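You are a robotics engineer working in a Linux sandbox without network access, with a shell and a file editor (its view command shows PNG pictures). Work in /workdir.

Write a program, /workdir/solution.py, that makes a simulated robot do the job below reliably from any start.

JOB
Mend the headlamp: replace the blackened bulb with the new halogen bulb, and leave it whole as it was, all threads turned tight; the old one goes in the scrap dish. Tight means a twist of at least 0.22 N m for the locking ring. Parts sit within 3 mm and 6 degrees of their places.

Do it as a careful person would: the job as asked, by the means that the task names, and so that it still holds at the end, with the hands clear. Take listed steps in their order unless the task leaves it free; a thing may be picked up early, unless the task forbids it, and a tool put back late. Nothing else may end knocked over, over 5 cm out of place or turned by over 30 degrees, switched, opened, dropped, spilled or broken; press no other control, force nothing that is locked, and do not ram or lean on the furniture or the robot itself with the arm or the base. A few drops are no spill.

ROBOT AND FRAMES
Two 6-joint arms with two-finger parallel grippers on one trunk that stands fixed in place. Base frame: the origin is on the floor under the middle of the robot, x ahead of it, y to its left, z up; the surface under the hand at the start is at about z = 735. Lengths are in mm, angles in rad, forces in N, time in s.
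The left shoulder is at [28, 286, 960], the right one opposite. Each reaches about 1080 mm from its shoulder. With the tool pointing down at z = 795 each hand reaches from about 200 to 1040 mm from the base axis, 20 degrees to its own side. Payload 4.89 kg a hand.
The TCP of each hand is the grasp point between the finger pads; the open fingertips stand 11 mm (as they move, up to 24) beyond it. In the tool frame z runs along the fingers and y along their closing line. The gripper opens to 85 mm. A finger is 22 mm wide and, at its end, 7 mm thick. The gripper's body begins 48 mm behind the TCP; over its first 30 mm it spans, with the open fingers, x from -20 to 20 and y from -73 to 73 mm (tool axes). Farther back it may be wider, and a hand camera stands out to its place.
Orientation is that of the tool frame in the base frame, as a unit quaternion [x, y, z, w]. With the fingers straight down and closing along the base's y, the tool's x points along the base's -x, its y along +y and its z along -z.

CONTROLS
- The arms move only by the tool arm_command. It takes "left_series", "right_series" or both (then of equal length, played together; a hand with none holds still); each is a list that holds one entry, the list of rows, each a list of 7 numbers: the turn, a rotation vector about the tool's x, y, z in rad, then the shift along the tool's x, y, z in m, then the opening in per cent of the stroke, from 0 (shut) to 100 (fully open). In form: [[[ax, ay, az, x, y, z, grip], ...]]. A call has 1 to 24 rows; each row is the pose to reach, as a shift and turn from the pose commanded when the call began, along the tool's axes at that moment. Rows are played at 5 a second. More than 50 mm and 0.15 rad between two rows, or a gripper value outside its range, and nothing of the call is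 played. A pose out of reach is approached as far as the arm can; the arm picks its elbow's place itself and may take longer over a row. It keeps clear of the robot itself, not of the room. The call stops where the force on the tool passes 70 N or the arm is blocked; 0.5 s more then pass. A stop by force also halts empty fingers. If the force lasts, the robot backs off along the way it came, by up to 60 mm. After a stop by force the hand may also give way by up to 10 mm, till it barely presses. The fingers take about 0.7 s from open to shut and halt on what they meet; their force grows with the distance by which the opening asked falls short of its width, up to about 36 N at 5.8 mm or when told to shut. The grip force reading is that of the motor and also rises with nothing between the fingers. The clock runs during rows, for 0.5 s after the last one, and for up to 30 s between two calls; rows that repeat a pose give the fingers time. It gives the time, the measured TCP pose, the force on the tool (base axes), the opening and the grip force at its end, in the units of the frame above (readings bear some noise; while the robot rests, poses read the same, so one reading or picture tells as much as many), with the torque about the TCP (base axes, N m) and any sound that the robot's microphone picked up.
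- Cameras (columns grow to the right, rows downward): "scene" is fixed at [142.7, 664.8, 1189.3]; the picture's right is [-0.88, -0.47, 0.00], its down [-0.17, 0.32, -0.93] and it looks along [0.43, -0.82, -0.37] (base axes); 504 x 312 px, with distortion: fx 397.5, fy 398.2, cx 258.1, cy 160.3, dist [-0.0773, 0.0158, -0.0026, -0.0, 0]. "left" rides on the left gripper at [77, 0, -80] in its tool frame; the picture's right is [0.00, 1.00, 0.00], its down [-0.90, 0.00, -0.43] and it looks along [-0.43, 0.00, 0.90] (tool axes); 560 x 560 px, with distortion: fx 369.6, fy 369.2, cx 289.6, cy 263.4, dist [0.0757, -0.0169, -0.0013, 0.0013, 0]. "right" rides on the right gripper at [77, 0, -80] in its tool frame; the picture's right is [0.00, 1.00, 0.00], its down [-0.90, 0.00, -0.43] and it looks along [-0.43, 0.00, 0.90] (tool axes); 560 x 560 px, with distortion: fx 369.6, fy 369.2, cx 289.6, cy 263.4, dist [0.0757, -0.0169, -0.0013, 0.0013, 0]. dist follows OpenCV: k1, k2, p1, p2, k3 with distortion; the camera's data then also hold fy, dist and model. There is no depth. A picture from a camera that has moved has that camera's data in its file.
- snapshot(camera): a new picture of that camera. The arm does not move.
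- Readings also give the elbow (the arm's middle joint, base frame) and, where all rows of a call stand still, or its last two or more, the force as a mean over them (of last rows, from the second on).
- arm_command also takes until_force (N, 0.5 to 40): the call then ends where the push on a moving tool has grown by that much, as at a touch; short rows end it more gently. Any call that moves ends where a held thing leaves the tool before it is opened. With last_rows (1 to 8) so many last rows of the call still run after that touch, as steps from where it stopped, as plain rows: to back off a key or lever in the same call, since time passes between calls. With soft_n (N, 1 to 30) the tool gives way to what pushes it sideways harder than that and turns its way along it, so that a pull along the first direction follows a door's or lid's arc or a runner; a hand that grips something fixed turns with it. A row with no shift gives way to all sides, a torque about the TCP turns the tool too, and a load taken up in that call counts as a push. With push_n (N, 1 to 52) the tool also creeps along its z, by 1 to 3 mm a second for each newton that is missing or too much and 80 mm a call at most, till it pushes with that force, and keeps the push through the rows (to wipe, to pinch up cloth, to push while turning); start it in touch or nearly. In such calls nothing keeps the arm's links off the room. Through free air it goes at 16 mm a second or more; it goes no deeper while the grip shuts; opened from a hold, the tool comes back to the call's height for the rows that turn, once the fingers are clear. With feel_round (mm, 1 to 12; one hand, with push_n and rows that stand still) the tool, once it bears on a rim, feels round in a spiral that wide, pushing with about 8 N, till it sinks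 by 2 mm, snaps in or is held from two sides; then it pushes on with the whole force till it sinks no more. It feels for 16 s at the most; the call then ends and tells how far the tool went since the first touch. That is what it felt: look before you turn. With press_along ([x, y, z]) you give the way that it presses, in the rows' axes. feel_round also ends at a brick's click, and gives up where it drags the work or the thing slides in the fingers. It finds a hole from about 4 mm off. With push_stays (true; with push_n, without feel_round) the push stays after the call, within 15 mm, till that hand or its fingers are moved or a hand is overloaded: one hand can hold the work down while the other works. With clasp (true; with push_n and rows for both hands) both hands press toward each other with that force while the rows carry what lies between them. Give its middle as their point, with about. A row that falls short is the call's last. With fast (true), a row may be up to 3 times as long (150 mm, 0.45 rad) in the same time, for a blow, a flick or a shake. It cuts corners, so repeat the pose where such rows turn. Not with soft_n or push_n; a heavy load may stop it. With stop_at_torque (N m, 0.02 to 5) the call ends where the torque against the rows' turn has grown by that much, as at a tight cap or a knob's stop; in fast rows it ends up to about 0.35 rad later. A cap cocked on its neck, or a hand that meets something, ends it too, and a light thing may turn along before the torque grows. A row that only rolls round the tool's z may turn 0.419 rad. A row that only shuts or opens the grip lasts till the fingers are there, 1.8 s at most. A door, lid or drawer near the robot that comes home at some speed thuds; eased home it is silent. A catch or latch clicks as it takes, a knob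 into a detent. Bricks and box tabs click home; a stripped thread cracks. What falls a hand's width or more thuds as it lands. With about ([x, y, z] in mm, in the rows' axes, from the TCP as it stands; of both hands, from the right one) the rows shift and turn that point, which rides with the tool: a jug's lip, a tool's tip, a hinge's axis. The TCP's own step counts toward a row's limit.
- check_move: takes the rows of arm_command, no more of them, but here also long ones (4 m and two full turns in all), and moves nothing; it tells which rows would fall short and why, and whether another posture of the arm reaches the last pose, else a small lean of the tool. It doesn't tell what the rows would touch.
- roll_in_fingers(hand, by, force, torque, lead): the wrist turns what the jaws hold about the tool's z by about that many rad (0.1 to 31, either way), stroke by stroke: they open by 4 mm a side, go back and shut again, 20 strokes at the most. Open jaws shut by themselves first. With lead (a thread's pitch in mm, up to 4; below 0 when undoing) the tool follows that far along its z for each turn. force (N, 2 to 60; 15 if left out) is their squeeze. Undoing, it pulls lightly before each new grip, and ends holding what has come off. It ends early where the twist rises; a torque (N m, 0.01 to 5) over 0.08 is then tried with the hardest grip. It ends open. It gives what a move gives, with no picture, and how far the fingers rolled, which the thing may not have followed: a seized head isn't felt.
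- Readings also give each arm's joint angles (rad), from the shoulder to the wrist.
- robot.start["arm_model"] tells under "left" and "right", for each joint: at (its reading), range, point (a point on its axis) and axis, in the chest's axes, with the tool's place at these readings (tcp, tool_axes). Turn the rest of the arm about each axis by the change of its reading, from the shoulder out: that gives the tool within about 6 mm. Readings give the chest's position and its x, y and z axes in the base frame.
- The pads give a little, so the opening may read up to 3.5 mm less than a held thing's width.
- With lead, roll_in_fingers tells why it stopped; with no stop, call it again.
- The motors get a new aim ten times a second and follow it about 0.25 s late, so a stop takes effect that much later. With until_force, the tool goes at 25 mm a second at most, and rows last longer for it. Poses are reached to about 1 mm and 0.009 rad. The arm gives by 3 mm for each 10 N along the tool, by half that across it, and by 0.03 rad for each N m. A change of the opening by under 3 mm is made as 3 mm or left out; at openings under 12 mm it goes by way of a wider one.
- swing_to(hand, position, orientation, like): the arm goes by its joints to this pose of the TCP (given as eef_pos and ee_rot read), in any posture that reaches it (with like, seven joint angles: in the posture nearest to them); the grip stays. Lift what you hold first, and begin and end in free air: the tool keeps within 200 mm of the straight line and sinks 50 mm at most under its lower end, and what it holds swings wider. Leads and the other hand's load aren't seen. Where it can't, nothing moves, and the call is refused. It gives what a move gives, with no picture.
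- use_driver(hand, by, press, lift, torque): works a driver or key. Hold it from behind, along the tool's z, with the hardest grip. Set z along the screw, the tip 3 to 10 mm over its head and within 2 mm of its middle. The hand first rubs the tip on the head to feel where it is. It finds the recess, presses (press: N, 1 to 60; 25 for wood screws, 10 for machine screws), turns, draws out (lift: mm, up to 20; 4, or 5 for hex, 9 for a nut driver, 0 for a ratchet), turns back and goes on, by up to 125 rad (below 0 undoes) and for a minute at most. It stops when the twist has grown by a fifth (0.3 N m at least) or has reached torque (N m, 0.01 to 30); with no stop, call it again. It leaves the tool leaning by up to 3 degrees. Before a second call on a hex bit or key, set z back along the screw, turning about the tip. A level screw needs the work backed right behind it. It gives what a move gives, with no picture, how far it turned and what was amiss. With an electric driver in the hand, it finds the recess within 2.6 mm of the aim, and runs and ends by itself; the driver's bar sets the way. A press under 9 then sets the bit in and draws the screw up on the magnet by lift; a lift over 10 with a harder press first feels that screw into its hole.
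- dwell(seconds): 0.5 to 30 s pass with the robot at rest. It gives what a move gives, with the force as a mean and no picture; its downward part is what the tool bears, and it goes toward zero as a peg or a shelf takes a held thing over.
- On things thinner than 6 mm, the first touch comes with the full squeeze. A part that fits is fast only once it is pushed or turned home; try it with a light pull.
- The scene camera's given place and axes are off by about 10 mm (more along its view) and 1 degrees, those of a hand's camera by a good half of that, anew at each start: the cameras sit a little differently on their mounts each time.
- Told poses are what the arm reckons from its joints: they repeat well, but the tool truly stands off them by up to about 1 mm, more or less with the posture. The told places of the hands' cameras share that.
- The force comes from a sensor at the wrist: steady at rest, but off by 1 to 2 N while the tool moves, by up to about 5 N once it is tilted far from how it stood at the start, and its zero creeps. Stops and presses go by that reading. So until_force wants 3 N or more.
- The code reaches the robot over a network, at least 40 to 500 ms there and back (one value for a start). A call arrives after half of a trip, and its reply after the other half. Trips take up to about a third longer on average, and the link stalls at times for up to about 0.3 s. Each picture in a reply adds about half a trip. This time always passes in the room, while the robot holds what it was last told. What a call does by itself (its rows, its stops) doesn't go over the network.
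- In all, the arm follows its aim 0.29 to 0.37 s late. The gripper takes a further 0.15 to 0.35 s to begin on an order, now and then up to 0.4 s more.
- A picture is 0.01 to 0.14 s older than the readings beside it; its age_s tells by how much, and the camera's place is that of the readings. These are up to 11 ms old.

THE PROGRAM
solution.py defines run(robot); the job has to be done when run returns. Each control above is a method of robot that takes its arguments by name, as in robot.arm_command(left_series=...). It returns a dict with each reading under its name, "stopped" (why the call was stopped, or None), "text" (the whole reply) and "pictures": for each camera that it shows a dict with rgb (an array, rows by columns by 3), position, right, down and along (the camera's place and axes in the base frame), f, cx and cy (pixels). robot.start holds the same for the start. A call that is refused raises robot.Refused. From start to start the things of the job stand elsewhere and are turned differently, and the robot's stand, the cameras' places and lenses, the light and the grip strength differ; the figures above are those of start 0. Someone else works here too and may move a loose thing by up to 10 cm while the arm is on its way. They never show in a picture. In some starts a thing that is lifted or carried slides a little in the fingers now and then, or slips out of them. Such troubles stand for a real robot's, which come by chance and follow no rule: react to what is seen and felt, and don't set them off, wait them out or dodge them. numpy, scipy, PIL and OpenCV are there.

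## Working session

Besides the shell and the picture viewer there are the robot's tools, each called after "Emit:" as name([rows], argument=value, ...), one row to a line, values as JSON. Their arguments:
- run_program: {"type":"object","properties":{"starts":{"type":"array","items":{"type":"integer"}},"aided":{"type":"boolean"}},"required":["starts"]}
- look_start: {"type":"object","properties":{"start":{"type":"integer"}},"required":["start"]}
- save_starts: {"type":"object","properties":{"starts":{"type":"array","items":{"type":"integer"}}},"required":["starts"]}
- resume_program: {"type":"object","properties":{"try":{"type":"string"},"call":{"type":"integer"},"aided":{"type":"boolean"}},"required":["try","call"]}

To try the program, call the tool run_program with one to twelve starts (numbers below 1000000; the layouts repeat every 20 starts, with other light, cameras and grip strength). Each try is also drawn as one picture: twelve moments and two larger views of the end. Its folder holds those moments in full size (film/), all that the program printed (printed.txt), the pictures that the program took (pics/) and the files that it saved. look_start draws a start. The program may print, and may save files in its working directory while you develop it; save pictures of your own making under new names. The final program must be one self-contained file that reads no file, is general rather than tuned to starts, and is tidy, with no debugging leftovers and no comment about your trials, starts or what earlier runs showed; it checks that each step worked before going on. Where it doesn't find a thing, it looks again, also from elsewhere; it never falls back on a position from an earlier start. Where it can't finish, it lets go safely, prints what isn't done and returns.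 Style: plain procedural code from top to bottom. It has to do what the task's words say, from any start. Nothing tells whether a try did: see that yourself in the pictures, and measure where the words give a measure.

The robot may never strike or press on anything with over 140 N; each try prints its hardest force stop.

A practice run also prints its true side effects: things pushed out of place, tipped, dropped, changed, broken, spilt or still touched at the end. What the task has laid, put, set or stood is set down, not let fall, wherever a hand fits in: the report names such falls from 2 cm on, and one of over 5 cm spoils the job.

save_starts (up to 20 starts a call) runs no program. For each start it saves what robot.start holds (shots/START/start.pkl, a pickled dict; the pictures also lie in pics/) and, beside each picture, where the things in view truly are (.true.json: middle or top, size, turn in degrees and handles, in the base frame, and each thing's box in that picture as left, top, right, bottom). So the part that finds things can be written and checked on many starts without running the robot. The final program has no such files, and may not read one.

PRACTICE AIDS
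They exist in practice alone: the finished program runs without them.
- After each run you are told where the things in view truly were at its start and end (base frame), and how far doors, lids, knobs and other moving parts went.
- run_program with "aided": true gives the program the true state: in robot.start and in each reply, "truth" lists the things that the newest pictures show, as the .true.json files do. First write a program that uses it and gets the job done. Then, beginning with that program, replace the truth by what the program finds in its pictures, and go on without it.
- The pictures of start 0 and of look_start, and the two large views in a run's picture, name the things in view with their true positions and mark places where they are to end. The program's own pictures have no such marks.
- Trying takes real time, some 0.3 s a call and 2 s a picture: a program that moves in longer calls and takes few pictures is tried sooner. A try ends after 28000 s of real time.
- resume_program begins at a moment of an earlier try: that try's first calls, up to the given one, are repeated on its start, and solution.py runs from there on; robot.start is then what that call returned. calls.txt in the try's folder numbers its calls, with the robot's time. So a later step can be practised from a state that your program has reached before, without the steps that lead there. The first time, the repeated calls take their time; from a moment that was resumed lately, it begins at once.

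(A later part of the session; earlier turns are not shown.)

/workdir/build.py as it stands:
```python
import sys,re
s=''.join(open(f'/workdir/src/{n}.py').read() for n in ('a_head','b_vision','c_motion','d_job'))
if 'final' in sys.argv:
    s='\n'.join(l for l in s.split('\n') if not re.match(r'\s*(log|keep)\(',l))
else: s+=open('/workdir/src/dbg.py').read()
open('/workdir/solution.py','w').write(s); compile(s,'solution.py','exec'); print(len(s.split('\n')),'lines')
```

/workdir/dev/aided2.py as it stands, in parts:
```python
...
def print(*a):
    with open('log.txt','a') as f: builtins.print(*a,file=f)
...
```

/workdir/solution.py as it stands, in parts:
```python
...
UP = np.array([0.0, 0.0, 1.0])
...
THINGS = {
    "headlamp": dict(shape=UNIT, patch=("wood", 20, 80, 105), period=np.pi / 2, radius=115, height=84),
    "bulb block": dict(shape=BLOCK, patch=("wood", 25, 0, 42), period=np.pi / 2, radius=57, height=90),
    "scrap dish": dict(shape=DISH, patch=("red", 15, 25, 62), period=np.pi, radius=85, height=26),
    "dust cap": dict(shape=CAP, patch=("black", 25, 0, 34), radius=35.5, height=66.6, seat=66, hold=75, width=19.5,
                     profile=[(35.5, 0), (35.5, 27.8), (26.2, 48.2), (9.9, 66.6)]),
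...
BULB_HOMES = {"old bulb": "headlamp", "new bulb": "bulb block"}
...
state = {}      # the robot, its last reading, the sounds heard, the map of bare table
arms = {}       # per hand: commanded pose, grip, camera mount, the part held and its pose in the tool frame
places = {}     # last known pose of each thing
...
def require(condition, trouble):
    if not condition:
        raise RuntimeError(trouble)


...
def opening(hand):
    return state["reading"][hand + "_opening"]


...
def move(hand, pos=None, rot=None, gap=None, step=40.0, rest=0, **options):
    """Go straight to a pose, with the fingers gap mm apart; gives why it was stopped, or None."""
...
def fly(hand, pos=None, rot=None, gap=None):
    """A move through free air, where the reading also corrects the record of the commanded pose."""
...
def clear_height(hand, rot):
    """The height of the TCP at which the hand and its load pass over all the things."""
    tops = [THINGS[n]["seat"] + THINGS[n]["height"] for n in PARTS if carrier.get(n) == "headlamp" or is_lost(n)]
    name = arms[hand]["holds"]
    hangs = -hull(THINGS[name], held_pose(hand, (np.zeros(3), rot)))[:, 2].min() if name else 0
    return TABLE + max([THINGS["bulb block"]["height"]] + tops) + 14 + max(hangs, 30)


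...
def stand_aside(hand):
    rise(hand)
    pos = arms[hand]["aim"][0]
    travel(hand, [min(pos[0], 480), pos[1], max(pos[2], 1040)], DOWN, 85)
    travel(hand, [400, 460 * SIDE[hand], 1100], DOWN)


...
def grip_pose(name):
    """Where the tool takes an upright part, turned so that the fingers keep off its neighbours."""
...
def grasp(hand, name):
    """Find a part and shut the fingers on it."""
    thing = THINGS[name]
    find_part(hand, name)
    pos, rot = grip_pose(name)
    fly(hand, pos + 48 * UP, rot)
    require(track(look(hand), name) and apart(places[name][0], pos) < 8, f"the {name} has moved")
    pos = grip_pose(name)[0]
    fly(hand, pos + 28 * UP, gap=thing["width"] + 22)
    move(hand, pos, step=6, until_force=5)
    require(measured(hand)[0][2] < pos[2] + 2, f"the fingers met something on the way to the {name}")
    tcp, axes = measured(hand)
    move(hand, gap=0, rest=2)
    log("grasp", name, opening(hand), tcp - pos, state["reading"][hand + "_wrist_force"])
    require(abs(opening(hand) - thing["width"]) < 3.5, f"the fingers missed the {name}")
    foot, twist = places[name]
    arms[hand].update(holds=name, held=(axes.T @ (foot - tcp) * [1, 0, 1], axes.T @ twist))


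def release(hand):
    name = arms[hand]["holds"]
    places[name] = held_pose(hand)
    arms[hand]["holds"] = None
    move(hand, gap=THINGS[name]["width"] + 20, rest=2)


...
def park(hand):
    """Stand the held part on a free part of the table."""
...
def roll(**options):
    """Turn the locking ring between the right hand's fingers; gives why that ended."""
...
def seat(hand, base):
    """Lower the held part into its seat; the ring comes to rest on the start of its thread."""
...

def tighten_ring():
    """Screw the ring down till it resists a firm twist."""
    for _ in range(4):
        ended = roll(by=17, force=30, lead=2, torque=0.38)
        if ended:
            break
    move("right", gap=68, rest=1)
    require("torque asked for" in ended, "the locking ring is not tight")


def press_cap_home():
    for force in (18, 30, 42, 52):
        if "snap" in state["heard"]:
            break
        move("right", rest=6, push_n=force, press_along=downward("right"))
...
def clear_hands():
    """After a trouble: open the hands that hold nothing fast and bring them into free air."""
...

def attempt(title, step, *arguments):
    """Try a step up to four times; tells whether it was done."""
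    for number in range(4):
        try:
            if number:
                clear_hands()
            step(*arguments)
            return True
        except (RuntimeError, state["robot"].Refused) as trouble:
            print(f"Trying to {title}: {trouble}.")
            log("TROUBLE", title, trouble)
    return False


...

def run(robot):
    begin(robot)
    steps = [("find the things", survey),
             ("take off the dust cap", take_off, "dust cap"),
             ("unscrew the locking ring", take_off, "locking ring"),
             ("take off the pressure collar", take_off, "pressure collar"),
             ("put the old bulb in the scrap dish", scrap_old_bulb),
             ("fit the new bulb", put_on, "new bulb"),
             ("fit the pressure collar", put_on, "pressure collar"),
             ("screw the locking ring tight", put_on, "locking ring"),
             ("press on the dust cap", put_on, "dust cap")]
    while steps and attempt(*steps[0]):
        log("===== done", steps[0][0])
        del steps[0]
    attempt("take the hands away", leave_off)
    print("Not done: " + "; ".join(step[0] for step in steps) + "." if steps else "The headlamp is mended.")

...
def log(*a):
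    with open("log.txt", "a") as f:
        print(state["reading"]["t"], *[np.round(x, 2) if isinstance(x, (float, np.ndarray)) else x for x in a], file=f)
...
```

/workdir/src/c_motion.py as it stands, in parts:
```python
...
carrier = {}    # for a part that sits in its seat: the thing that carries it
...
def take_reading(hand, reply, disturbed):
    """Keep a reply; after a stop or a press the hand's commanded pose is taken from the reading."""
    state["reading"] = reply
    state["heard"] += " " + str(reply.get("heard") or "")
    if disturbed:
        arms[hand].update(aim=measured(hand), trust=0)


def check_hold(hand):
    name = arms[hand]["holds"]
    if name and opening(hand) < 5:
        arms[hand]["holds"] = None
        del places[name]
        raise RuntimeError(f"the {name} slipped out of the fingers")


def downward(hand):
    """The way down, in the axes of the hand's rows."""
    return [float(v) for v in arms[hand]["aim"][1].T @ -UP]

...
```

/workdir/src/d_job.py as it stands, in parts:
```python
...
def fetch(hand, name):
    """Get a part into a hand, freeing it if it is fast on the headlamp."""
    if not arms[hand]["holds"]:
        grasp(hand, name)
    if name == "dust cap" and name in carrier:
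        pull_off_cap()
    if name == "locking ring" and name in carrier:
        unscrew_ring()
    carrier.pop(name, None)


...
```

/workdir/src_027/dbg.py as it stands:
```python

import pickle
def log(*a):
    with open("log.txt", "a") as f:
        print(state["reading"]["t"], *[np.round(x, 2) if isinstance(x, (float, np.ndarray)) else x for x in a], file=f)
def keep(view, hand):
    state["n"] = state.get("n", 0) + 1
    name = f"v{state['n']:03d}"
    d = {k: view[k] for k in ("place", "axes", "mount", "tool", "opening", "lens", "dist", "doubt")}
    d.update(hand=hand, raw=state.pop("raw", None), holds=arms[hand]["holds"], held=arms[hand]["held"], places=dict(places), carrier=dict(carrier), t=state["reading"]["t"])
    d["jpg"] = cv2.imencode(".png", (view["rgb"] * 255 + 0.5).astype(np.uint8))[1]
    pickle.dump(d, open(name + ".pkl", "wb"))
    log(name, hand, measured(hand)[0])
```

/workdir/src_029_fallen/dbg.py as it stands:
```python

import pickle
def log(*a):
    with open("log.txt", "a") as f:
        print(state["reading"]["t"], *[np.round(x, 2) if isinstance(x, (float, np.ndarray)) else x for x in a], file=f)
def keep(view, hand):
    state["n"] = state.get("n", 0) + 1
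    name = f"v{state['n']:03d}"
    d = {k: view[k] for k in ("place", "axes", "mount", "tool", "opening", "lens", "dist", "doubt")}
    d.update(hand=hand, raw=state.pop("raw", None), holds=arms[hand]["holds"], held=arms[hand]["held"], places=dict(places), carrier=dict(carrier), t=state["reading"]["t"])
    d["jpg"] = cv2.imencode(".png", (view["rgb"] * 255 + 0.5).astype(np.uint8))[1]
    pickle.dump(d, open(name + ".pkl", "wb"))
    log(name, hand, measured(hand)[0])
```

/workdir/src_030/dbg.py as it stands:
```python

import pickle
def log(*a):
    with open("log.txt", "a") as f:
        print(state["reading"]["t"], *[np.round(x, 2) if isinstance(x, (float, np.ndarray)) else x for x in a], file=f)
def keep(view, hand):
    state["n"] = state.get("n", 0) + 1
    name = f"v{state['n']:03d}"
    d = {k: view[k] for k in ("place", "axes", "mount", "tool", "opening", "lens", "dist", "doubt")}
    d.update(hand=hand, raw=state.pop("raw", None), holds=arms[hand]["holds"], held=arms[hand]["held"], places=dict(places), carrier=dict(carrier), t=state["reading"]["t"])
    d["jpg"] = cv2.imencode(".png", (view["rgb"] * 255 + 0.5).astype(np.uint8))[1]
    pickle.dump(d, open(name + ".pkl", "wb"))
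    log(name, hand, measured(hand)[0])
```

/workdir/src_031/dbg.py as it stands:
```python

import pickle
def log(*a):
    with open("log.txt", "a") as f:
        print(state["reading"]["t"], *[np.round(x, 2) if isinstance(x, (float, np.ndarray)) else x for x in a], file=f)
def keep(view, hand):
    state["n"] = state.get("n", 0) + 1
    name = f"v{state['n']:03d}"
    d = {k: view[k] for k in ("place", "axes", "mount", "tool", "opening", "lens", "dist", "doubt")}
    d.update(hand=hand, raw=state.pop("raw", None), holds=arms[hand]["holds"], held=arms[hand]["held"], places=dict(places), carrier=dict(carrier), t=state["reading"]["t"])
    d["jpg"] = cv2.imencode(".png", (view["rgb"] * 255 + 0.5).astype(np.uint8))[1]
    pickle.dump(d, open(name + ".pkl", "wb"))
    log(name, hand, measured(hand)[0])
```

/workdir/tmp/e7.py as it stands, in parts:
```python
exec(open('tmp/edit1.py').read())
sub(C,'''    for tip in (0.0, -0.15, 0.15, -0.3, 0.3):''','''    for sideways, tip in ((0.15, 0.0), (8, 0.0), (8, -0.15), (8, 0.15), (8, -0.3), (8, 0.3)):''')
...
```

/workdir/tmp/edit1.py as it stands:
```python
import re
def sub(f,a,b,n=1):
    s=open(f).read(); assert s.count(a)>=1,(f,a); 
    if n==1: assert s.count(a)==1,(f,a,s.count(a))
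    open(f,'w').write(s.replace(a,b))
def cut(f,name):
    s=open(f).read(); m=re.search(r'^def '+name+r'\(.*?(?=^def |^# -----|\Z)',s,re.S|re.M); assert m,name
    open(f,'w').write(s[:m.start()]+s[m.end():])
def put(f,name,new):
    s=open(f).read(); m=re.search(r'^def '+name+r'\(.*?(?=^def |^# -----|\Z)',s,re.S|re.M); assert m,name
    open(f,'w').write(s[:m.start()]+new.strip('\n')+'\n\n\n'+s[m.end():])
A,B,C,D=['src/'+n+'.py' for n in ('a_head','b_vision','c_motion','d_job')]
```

```bash
cd /workdir; cat > tmp/e8.py <<'EOF'
exec(open('tmp/edit1.py').read())
sub(C,"+ tops) + 14 + max(hangs, 30)","+ tops) + 18 + max(hangs, 30)")
put(D,'tighten_ring','''
def tighten_ring():
    """Screw the ring down till it resists a firm twist, with a new grip if it has slid in the fingers."""
    slid = arms["right"]["held"][0][2] - THINGS["locking ring"]["hold"]
    if slid > 2:
        release("right")
        move("right", arms["right"]["aim"][0] - slid * UP, step=4, rest=1)
    for _ in range(4):
        ended = roll(by=17, force=30, lead=2, torque=0.38)
        if ended:
            break
    move("right", gap=68, rest=1)
    require("torque asked for" in ended, "the locking ring is not tight")
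''')
s=open(D).read(); i=s.index('def attempt(')
s=s[:i]+'''def set_down():
    """Set down whatever the hands hold, a bulb where it came from."""
    for hand, arm in arms.items():
        if arm["holds"] in BULB_HOMES:
            seat(hand, BULB_HOMES[arm["holds"]])
            release(hand)
        elif arm["holds"]:
            park(hand)


def attempt(title, step, *arguments):
    """Try a step up to five times, the third time with a new grip; tells whether it was done."""
    for number in range(5):
        try:
            if number:
                clear_hands()
            if number == 2:
                set_down()
            step(*arguments)
            return True
        except (RuntimeError, state["robot"].Refused) as trouble:
            print(f"Trying to {title}: {trouble}.")
            log("TROUBLE", title, trouble)
    return False


def leave_off():
    clear_hands()
    set_down()
    for hand in arms:
        stand_aside(hand)


'''+s[s.index('def run(robot)'):]
open(D,'w').write(s)
EOF
python3 tmp/e8.py; python3 build.py
cat > tmp/inject_slide.py <<'EOF'
s=open('solution.py').read()
a='''    pos = grip_pose(name)[0]
    fly(hand, pos + 28 * UP'''
assert a in s
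s=s.replace(a,'''    extra = INJ.pop((name, name in carrier), 0)
    pos = grip_pose(name)[0] + extra * UP
    fly(hand, pos + 28 * UP''')
s=s.replace('''require(abs(opening(hand) - thing["width"]) < 3.5,''','''require(extra or abs(opening(hand) - thing["width"]) < 3.5,''')
s=s.replace('''    foot, twist = places[name]
    arms[hand].update(holds=name, held=(axes.T @ (foot - tcp)''','''    foot, twist = places[name]
    arms[hand].update(holds=name, held=(axes.T @ (foot + extra * UP - tcp)''')
s+='''
INJ={("old bulb",True):12,("new bulb",True):12.5,("pressure collar",False):8,("locking ring",False):8,("dust cap",False):10}
'''
open('solution.py','w').write(s)
EOF
python3 tmp/inject_slide.py; grep -n "done take off the pressure" runs/031_start40[0-3]/log.txt
```

```text
1074 lines
runs/031_start400/log.txt:70:257.0 ===== done take off the pressure collar
runs/031_start401/log.txt:70:270.2 ===== done take off the pressure collar
runs/031_start402/log.txt:70:279.6 ===== done take off the pressure collar
runs/031_start403/log.txt:70:257.4 ===== done take off the pressure collar
```

Emit:
run_program(starts=[403,409,410])

```text
start 403: the program ran to its end; ended at 463 s after 221 calls; force stops 0; side effects: none; picture: runs/032_start403/film.png
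truly, at the start (base frame, mm): headlamp unit middle [415.0, -85.0, 777.0], turned -90.0 degrees; halogen bulb middle [414.0, -277.0, 785.0], turned -126.0 degrees; rubber dust cap middle [415.0, -85.0, 835.0], turned -90.0 degrees; scrap dish top [529.0, 183.0, 739.0], turned -77.0 degrees; bulb block middle [413.0, -277.0, 764.0], turned -126.0 degrees; headlamp leaflet middle [717.0, -164.0, 868.0], turned -94.0 degrees; scrap dish middle [529.0, 183.0, 748.0], turned -77.0 degrees
truly, at the end (base frame, mm): headlamp unit middle [415.0, -85.0, 777.0], turned -90.0 degrees; locking ring middle [412.0, -61.0, 834.0], turned 64.0 degrees; rubber dust cap middle [319.0, 68.0, 768.0], turned -90.0 degrees; blackened bulb middle [522.0, 170.0, 755.0], turned 16.0 degrees; scrap dish top [529.0, 183.0, 739.0], turned -77.0 degrees; bulb block middle [413.0, -277.0, 764.0], turned -126.0 degrees
Trying to screw the locking ring tight: the right hand was stopped on its way.
Trying to screw the locking ring tight: the locking ring slipped out of the fingers.
Trying to screw the locking ring tight: the locking ring is nowhere to be seen.
Trying to screw the locking ring tight: the locking ring is nowhere to be seen.
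Trying to screw the locking ring tight: the locking ring is nowhere to be seen.
Not done: screw the locking ring tight; press on the dust cap.

start 409: the program ran to its end; ended at 534 s after 205 calls; force stops 0; side effects: none; picture: runs/032_start409/film.png
truly, at the start (base frame, mm): headlamp unit middle [465.0, 15.0, 777.0], turned -90.0 degrees; halogen bulb middle [501.0, -250.0, 785.0], turned -59.0 degrees; rubber dust cap middle [465.0, 15.0, 835.0], turned -90.0 degrees; scrap dish top [550.0, 281.0, 739.0], turned -88.0 degrees; bulb block middle [501.0, -251.0, 764.0], turned -59.0 degrees; scrap dish middle [550.0, 281.0, 748.0], turned -88.0 degrees; headlamp leaflet middle [768.0, 19.0, 868.0], turned -77.0 degrees
truly, at the end (base frame, mm): headlamp unit middle [465.0, 15.0, 777.0], turned -90.0 degrees; rubber dust cap middle [465.0, 15.0, 835.0], turned -91.0 degrees; blackened bulb middle [538.0, 278.0, 754.0], turned 18.0 degrees; scrap dish top [550.0, 281.0, 739.0], turned -88.0 degrees; bulb block middle [501.0, -252.0, 764.0], turned -59.0 degrees; scrap dish middle [550.0, 281.0, 748.0], turned -88.0 degrees
The headlamp is mended.

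start 410: the program ran to its end; ended at 542 s after 207 calls; force stops 0; side effects: none; picture: runs/032_start410/film.png
truly, at the start (base frame, mm): headlamp unit middle [515.0, 15.0, 777.0], turned -90.0 degrees; halogen bulb middle [588.0, -173.0, 785.0], turned -59.0 degrees; rubber dust cap middle [515.0, 15.0, 835.0], turned -90.0 degrees; scrap dish top [591.0, 307.0, 739.0], turned -96.0 degrees; scrap dish middle [591.0, 307.0, 748.0], turned -96.0 degrees; teal work t-shirt middle [803.0, 446.0, 778.0], its own corners (two of the hem, then the upper outer ends) [[679.0, 446.0, 744.0], [827.0, 459.0, 742.0], [713.0, 332.0, 737.0], [722.0, 507.0, 736.0]], the middle of its top edge [941.0, 415.0, 742.0], 14% lying open; headlamp leaflet middle [819.0, 69.0, 868.0], turned -95.0 degrees; bulb block middle [588.0, -174.0, 764.0], turned -59.0 degrees
truly, at the end (base frame, mm): headlamp unit middle [515.0, 15.0, 777.0], turned -90.0 degrees; pressure collar middle [515.0, 14.0, 826.0], turned -88.0 degrees; rubber dust cap middle [515.0, 15.0, 835.0], turned -90.0 degrees; blackened bulb middle [588.0, 292.0, 755.0], turned 23.0 degrees; scrap dish top [591.0, 307.0, 739.0], turned -96.0 degrees; scrap dish middle [591.0, 307.0, 748.0], turned -96.0 degrees
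The headlamp is mended.
```

```bash
cd /workdir; python3 tmp/sum.py 'runs/032_*' | sed 's/MOVED [0-9.]* headlamp [^ ]* [^ ]* [^ ]*\] pop/pop/; s/HAND/\n   HAND/g'; grep -A34 "done fit the pressure" runs/032_start403/log.txt | cut -c1-170
```

```text
032_start403 pop R-14.0 R-4.9:it has come of 
   HAND 280.1 old bulb q0.54 [0.07, -2.1, 31.5] -2.37 
   HAND 287.2 old bulb q0.66 [0.04, -2.61, 31.1] 0.03 
   HAND 322.0 new bulb q0.63 [0.26, -0.7, 29.74] -0.17 
   HAND 325.3 new bulb q0.71 [0.39, -0.56, 29.74] -0.15 
   HAND 348.6 pressure collar q0.73 [-0.16, 0.06, 24.71] 0.19 
   HAND 350.7 pressure collar q0.77 [0.26, 0.28, 24.71] 0.17 
    !! 372.7 screw the locking ring tight the right hand was stopped on its way
    
    !! 375.4 screw the locking ring tight the locking ring slipped out of the fingers
    
    !! 400.5 screw the locking ring tight the locking ring is nowhere to be seen
    
    !! 427.1 screw the locking ring tight the locking ring is nowhere to be seen
    
    !! 453.6 screw the locking ring tight the locking ring is nowhere to be seen
    | low: t:headlamp=0.5 i:bulb=0.54
032_start409 pop R-14.0 R-4.9:it has come of 
   HAND 288.6 old bulb q0.73 [-0.13, -2.05, 28.83] -0.76 
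   HAND 295.9 old bulb q0.72 [-0.46, -2.42, 28.83] -0.75 
   HAND 332.0 new bulb q0.56 [-0.1, -0.83, 29.77] 0.16 
   HAND 335.5 new bulb q0.65 [-0.05, -0.85, 29.77] 0.17 
   HAND 360.0 pressure collar q0.76 [-0.0, 0.08, 25.79] 0.45 
   HAND 362.5 pressure collar q0.72 [0.0, 0.15, 25.79] 0.45 
   HAND 385.8 locking ring q0.69 [0.28, 0.06, 25.45] 0.55 
   HAND 388.4 locking ring q0.67 [0.48, 0.23, 25.45] 0.52 R14.7 R1.1:the twist at t 
   HAND 503.1 dust cap q0.8 [0.06, 0.03, 27.18] 0.4 
   HAND 505.9 dust cap q0.73 [0.22, 0.12, 27.18] 0.36 touch cap 1.72 P18 P30s | low: i:ring=0.67 i:bulb=0.56
032_start410 pop R-14.0 R-4.9:it has come of 
   HAND 290.2 old bulb q0.74 [0.06, -2.18, 28.79] 0.49 
   HAND 297.4 old bulb q0.74 [0.02, -2.03, 28.79] 0.49 
   HAND 334.1 new bulb q0.67 [0.02, -0.84, 29.96] -0.54 
   HAND 337.5 new bulb q0.7 [-0.11, -0.85, 29.96] -0.51 
   HAND 361.8 pressure collar q0.8 [0.35, -0.37, 27.28] 0.22 
   HAND 363.9 pressure collar q0.79 [-0.14, 0.12, 27.28] 0.23 
   HAND 388.8 locking ring q0.71 [0.51, -0.16, 24.87] 0.83 
   HAND 391.2 locking ring q0.75 [0.7, -0.08, 24.87] 0.82 touch ring 7.64 
   HAND 394.7 locking ring q0.71 [0.89, -0.31, 24.87] 0.75 FELT locking ring [ 0.02 -0.29  1.24] R14.7 R1.1:the twist at t 
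   HAND 511.9 dust cap q0.78 [-0.12, -0.02, 27.61] -0.54 
   HAND 514.6 dust cap q0.76 [0.21, -0.01, 27.61] -0.49 touch cap 1.69 P18 P30s | low: i:bulb=0.67
358.8 ===== done fit the pressure collar
361.3 v044 right [411.8  96.5 890.6]
361.3 track locking ring 0.85 [412.07  96.28 735.  ] -0.23
363.1 v045 right [412.2  95.5 824.4]
363.1 track locking ring 0.84 [412.34  96.57 735.  ] -0.23
369.3 grasp locking ring 44.4 [ 0.76 -0.07 -0.2 ] [0.1, 0.3, 0.5]
372.7 TROUBLE screw the locking ring tight the right hand was stopped on its way
375.4 TROUBLE screw the locking ring tight the locking ring slipped out of the fingers
380.5 v046 right [415.7 -84.8 925.6]
380.5 track headlamp 0.5 [415.48 -84.73 735.  ] 0.05
383.9 v047 right [ 399.7 -128.5 1149.1]
383.9 search locking ring 0.51 [ 907.37 -409.11  735.  ]
386.8 v048 right [ 399.4  131.  1149.2]
386.8 search locking ring 0.47 [432.29 -97.44 735.  ]
390.9 v049 right [ 400.2 -379.4 1149.4]
390.9 search locking ring 0.44 [ 911.46 -281.57  735.  ]
394.4 v050 right [5.1960e+02 4.0000e-01 1.1496e+03]
394.4 search locking ring 0.4 [411.6 -74.6 735. ]
397.0 v051 right [ 2.995e+02 -3.000e-01  1.150e+03]
397.0 search locking ring 0.38 [ 440.24 -101.05  735.  ]
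400.5 v052 right [ 521.  -300.1 1149.7]
400.5 search locking ring 0.37 [ 848.18 -322.39  735.  ]
400.5 TROUBLE screw the locking ring tight the locking ring is nowhere to be seen
406.6 v053 right [415.4 -84.6 924.7]
406.6 track headlamp 0.5 [415.45 -84.79 735.  ] -0.03
410.5 v054 right [ 400.  -130.5 1150.2]
410.5 search locking ring 0.47 [ 906.88 -407.68  735.  ]
413.4 v055 right [ 399.2  130.3 1148.8]
413.4 search locking ring 0.48 [432.65 -98.1  735.  ]
417.5 v056 right [ 400.1 -379.8 1150.7]
417.5 search locking ring 0.45 [ 909.61 -283.26  735.  ]
420.9 v057 right [5.1910e+02 4.0000e-01 1.1497e+03]
420.9 search locking ring 0.4 [412.17 -74.47 735.  ]
423.6 v058 right [ 2.9970e+02 -5.0000e-01  1.1488e+03]
423.6 search locking ring 0.38 [ 440.67 -100.88  735.  ]
```

```bash
cd /workdir; awk '$2>360 && $2<381' runs/032_start403/calls.txt; cp solution.py tmp/inj_solution.py; cat > solution.py <<'EOF'
def run(robot):
    print(robot.start["text"][:1500])
EOF
```

```text
157 361.3 s arm_command
158 361.5 s snapshot
159 363.1 s arm_command
160 363.3 s snapshot
161 365.4 s arm_command
162 367.3 s arm_command
163 369.3 s arm_command
164 370.9 s arm_command
165 372.7 s arm_command
166 374.2 s arm_command
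167 375.4 s arm_command
168 376.8 s arm_command
169 378.6 s arm_command
170 380.5 s arm_command
171 380.7 s snapshot
```

View /workdir/runs/032_start403/film.png

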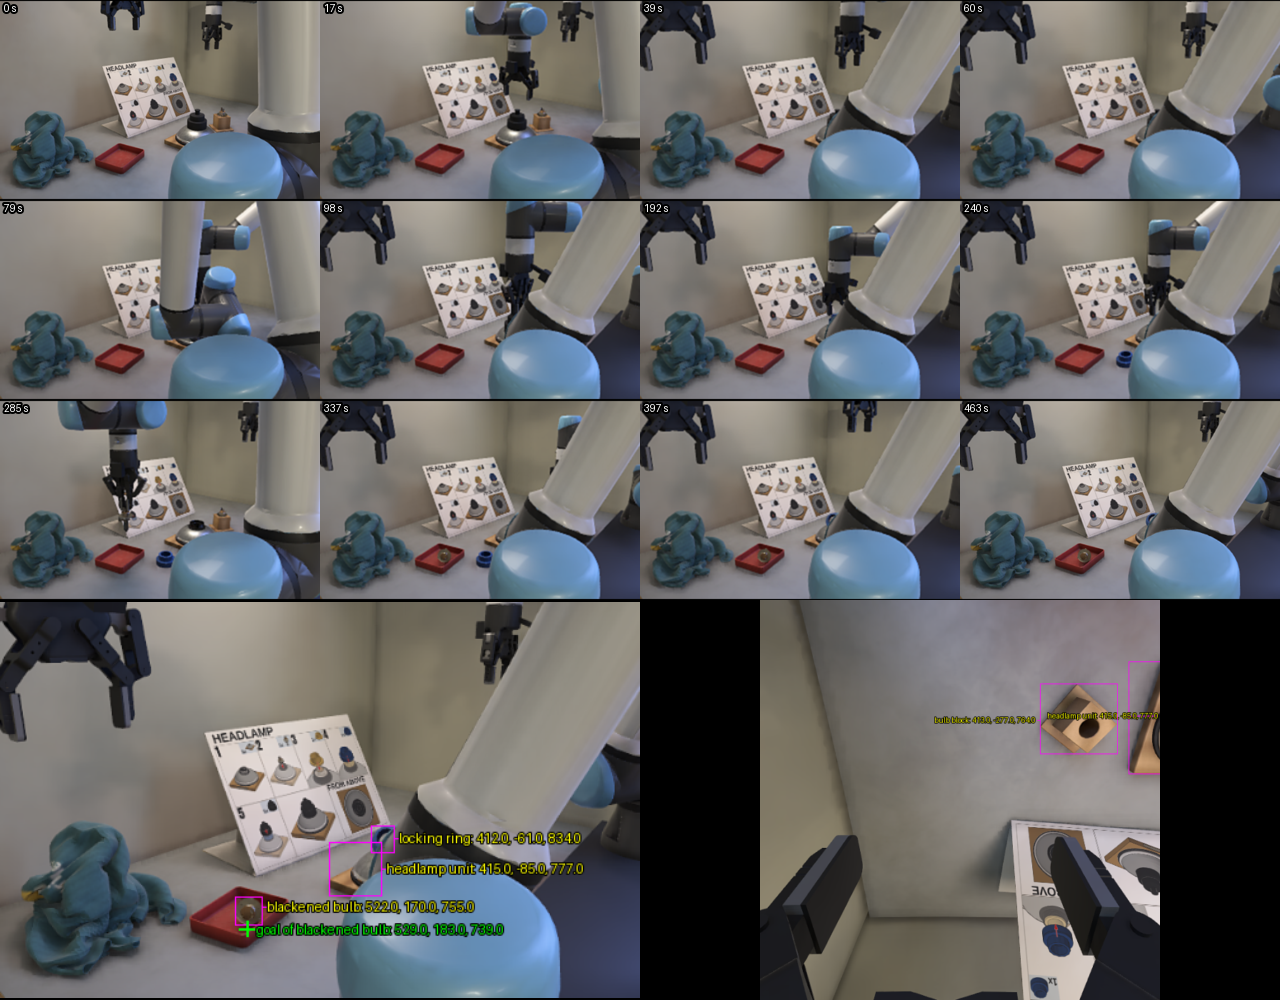

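Emit:
resume_program(try="032_start403", call=165)

```text
start 403: the program ran to its end; ended at 373 s after 0 calls; force stops 0; side effects: none; picture: runs/033_start403/film.png
truly, at the start (base frame, mm): headlamp unit middle [415.0, -85.0, 777.0], turned -90.0 degrees; halogen bulb middle [414.0, -277.0, 785.0], turned -126.0 degrees; rubber dust cap middle [415.0, -85.0, 835.0], turned -90.0 degrees; scrap dish top [529.0, 183.0, 739.0], turned -77.0 degrees; bulb block middle [413.0, -277.0, 764.0], turned -126.0 degrees; headlamp leaflet middle [717.0, -164.0, 868.0], turned -94.0 degrees; scrap dish middle [529.0, 183.0, 748.0], turned -77.0 degrees
truly, at the end (base frame, mm): headlamp unit middle [415.0, -85.0, 777.0], turned -90.0 degrees; halogen bulb middle [416.0, -84.0, 803.0], turned -91.0 degrees; pressure collar middle [415.0, -85.0, 826.0], turned -89.0 degrees; locking ring middle [412.0, -61.0, 834.0], turned 64.0 degrees; rubber dust cap middle [319.0, 68.0, 768.0], turned -90.0 degrees; blackened bulb middle [522.0, 170.0, 755.0], turned 16.0 degrees; scrap dish top [529.0, 183.0, 739.0], turned -77.0 degrees; bulb block middle [413.0, -277.0, 764.0], turned -126.0 degrees; headlamp leaflet middle [717.0, -164.0, 868.0], turned -94.0 degrees; scrap dish middle [529.0, 183.0, 748.0], turned -77.0 degrees
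t: 372.7
left_eef_pos: [400.2, 459.8, 1100.5]
left_ee_rot: [-0.002, 1.0, 0.002, 0.002]
left_wrist_force: [-0.2, 0.8, 0.3]
left_ft_torque: [-0.12, -0.03, 0.01]
left_opening: 84.9
left_gripper_force: 0.0
left_joint angles: [-0.517, -0.431, 0.0, 2.012, 1.585, 1.573, -0.513]
left_elbow: [-91.0, 326.3, 1346.0]
right_eef_pos: [415.6, -84.5, 903.1]
right_ee_rot: [0.001, 1.0, 0.001, -0.003]
right_wrist_force: [0.1, 0.3, 0.4]
right_ft_torque: [-0.08, 0.0, 0.0]
right_opening: 20.0
right_gripper_force: 1.7
right_joint angles: [0.476, 0.136, 0.0, 2.08, 2.213, 1.567, 0.478]
right_elbow: [108.0, -387.1, 1380.9]
right joints allow a turn about the tool's z of: [2.443, -3.491]
chest position: [-0.1, -0.0, 959.9]
chest axes: [[1.0, 0.0, 0.0], [0.0, 1.0, 0.0], [0.0, 0.0, 1.0]]
stopped in row 6 (right hand): the held thing left the tool; the commanded pose is now the measured one
```

```bash
cd /workdir; cat > tmp/e9.py <<'EOF'
exec(open('tmp/edit1.py').read())
put(C,'check_hold','''
def check_hold(hand):
    """Notice a part that has slipped out, by the fingers having shut."""
    name = arms[hand]["holds"]
    if "left the tool" in (state["reading"]["stopped"] or ""):
        take_reading(hand, state["robot"].dwell(seconds=1), True)
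    if name and opening(hand) < 5:
        arms[hand]["holds"] = None
        del places[name]
        raise RuntimeError(f"the {name} slipped out of the fingers")
''')
EOF
python3 tmp/e9.py; python3 build.py
cat > tmp/inject_drop.py <<'EOF'
s=open('solution.py').read()
a='''    carrier.pop(name, None)
'''
assert a in s
s=s.replace(a,'''    was = name in carrier
    carrier.pop(name, None)
    h = INJ.pop((name, was), 0)
    if h:
        move(hand, arms[hand]["aim"][0] + h * UP, rest=1)
        arms[hand]["holds"] = None
        move(hand, gap=THINGS[name]["width"] + 12, rest=4)
        move(hand, arms[hand]["aim"][0] + 45 * UP, rest=1)
        arms[hand]["holds"] = name
        log("DROP", name)
        move(hand, gap=0, rest=4)
''')
s+='''
INJ={("dust cap",True):1,("locking ring",True):8,("pressure collar",True):15,("old bulb",True):15,("new bulb",True):15,("pressure collar",False):20,("locking ring",False):20,("dust cap",False):20}
'''
open('solution.py','w').write(s)
EOF
python3 tmp/inject_drop.py
```

```text
1077 lines
```

Emit:
run_program(starts=[4,6])

```text
start 4: the program ran to its end; ended at 545 s after 262 calls; force stops 0; side effects: none; picture: runs/034_start4/film.png
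truly, at the start (base frame, mm): 
truly, at the end (base frame, mm): 
Trying to take off the dust cap: the dust cap slipped out of the fingers.
Trying to unscrew the locking ring: the locking ring slipped out of the fingers.
Trying to unscrew the locking ring: the locking ring is nowhere to be seen.
Trying to unscrew the locking ring: the locking ring is nowhere to be seen.
Trying to unscrew the locking ring: the locking ring is not where it should be.
Trying to unscrew the locking ring: the locking ring is not where it should be.
Not done: unscrew the locking ring; take off the pressure collar; put the old bulb in the scrap dish; fit the new bulb; fit the pressure collar; screw the locking ring tight; press on the dust cap.

start 6: the program ran to its end; ended at 628 s after 311 calls; force stops 0; side effects: none; picture: runs/034_start6/film.png
truly, at the start (base frame, mm): 
truly, at the end (base frame, mm): 
Trying to take off the dust cap: the dust cap slipped out of the fingers.
Trying to unscrew the locking ring: the locking ring slipped out of the fingers.
Trying to unscrew the locking ring: the locking ring is not where it should be.
Trying to unscrew the locking ring: the locking ring is not where it should be.
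Trying to unscrew the locking ring: the locking ring is not where it should be.
Trying to unscrew the locking ring: the locking ring is not where it should be.
Not done: unscrew the locking ring; take off the pressure collar; put the old bulb in the scrap dish; fit the new bulb; fit the pressure collar; screw the locking ring tight; press on the dust cap.
```

```bash
cd /workdir; for s in 4 6; do grep -A26 "DROP locking" runs/034_start$s/log.txt | cut -c1-120; done
```

```text
274.0 DROP locking ring
276.8 TROUBLE unscrew the locking ring the locking ring slipped out of the fingers
289.0 v026 right [415.2  15.  925.3]
289.0 track headlamp 0.68 [415.    15.09 735.  ] 0.15
289.0 track locking ring 0.56 [415.85  15.01 807.13] -0.0
293.3 v027 right [ 399.8 -130.6 1149. ]
293.3 search locking ring 0.55 [428.01  48.82 735.  ]
296.8 v028 right [ 400.2  129.5 1149.9]
296.8 search locking ring 0.62 [433.2   -1.52 735.  ]
299.7 v029 right [ 403.4   -1.4 1050.4]
299.7 track locking ring 0.6 [440.    21.56 735.  ] 0.0
302.8 v030 right [439.8  21.6 891.2]
302.8 track locking ring 0.47 [440.23  20.82 735.  ] 0.0
306.4 v031 right [3.0030e+02 5.0000e-01 1.1506e+03]
306.4 search locking ring 0.63 [449.77  23.3  735.  ]
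309.1 v032 right [ 419.7   23.  1049.2]
309.1 track locking ring 0.63 [434.78  14.06 735.  ] 0.0
311.8 v033 right [434.5  13.5 891.6]
311.8 track locking ring 0.44 [443.12  19.97 735.  ] 0.0
315.4 v034 right [2.9980e+02 5.0000e-01 1.1503e+03]
315.4 search locking ring 0.64 [451.9   23.57 735.  ]
318.1 v035 right [ 421.6   23.6 1050. ]
318.1 track locking ring 0.6 [432.94  12.77 735.  ] 0.0
320.9 v036 right [432.7  12.9 891.1]
320.9 track locking ring 0.45 [444.34  20.64 735.  ] 0.0
324.5 v037 right [3.0030e+02 6.0000e-01 1.1505e+03]
324.5 search locking ring 0.65 [451.46  23.46 735.  ]
287.6 DROP locking ring
290.4 TROUBLE unscrew the locking ring the locking ring slipped out of the fingers
299.9 v026 right [514.6 -85.  925. ]
299.9 track headlamp 0.64 [514.7  -85.27 735.  ] 0.16
299.9 track locking ring 0.39 [515.16 -85.4  807.09] -0.0
304.6 v027 right [ 399.2 -130.2 1149.1]
304.6 search locking ring 0.64 [551.77 -70.23 735.  ]
307.7 v028 right [ 521.3  -70.4 1049.5]
307.7 track locking ring 0.61 [533.9 -88.2 735. ] 0.0
311.1 v029 right [ 399.5  130.1 1149.3]
311.1 search locking ring 0.57 [ 552.49 -133.51  735.  ]
315.8 v030 right [ 398.  -379.6 1150.1]
315.8 search locking ring 0.51 [553.82 -19.24 735.  ]
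319.8 v031 right [5.1990e+02 1.0000e-01 1.1491e+03]
319.8 search locking ring 0.64 [529.26 -97.37 735.  ]
322.7 v032 right [ 499.2  -97.5 1050.3]
322.7 track locking ring 0.62 [541.64 -80.99 735.  ] 0.0
325.8 v033 right [541.2 -81.5 891.1]
325.8 track locking ring 0.37 [539.32 -73.43 735.  ] 0.0
329.8 v034 right [ 399.8 -130.3 1150.1]
329.8 search locking ring 0.6 [550.58 -71.3  735.  ]
332.7 v035 right [ 520.5  -71.3 1049.8]
332.7 track locking ring 0.52 [532.46 -90.92 735.  ] 0.0
335.6 v036 right [ 5.201e+02 -3.000e-01  1.150e+03]
335.6 search locking ring 0.66 [529.33 -97.51 735.  ]
338.4 v037 right [ 499.4  -97.6 1049.7]
338.4 track locking ring 0.62 [542.15 -80.39 735.  ] 0.0
```

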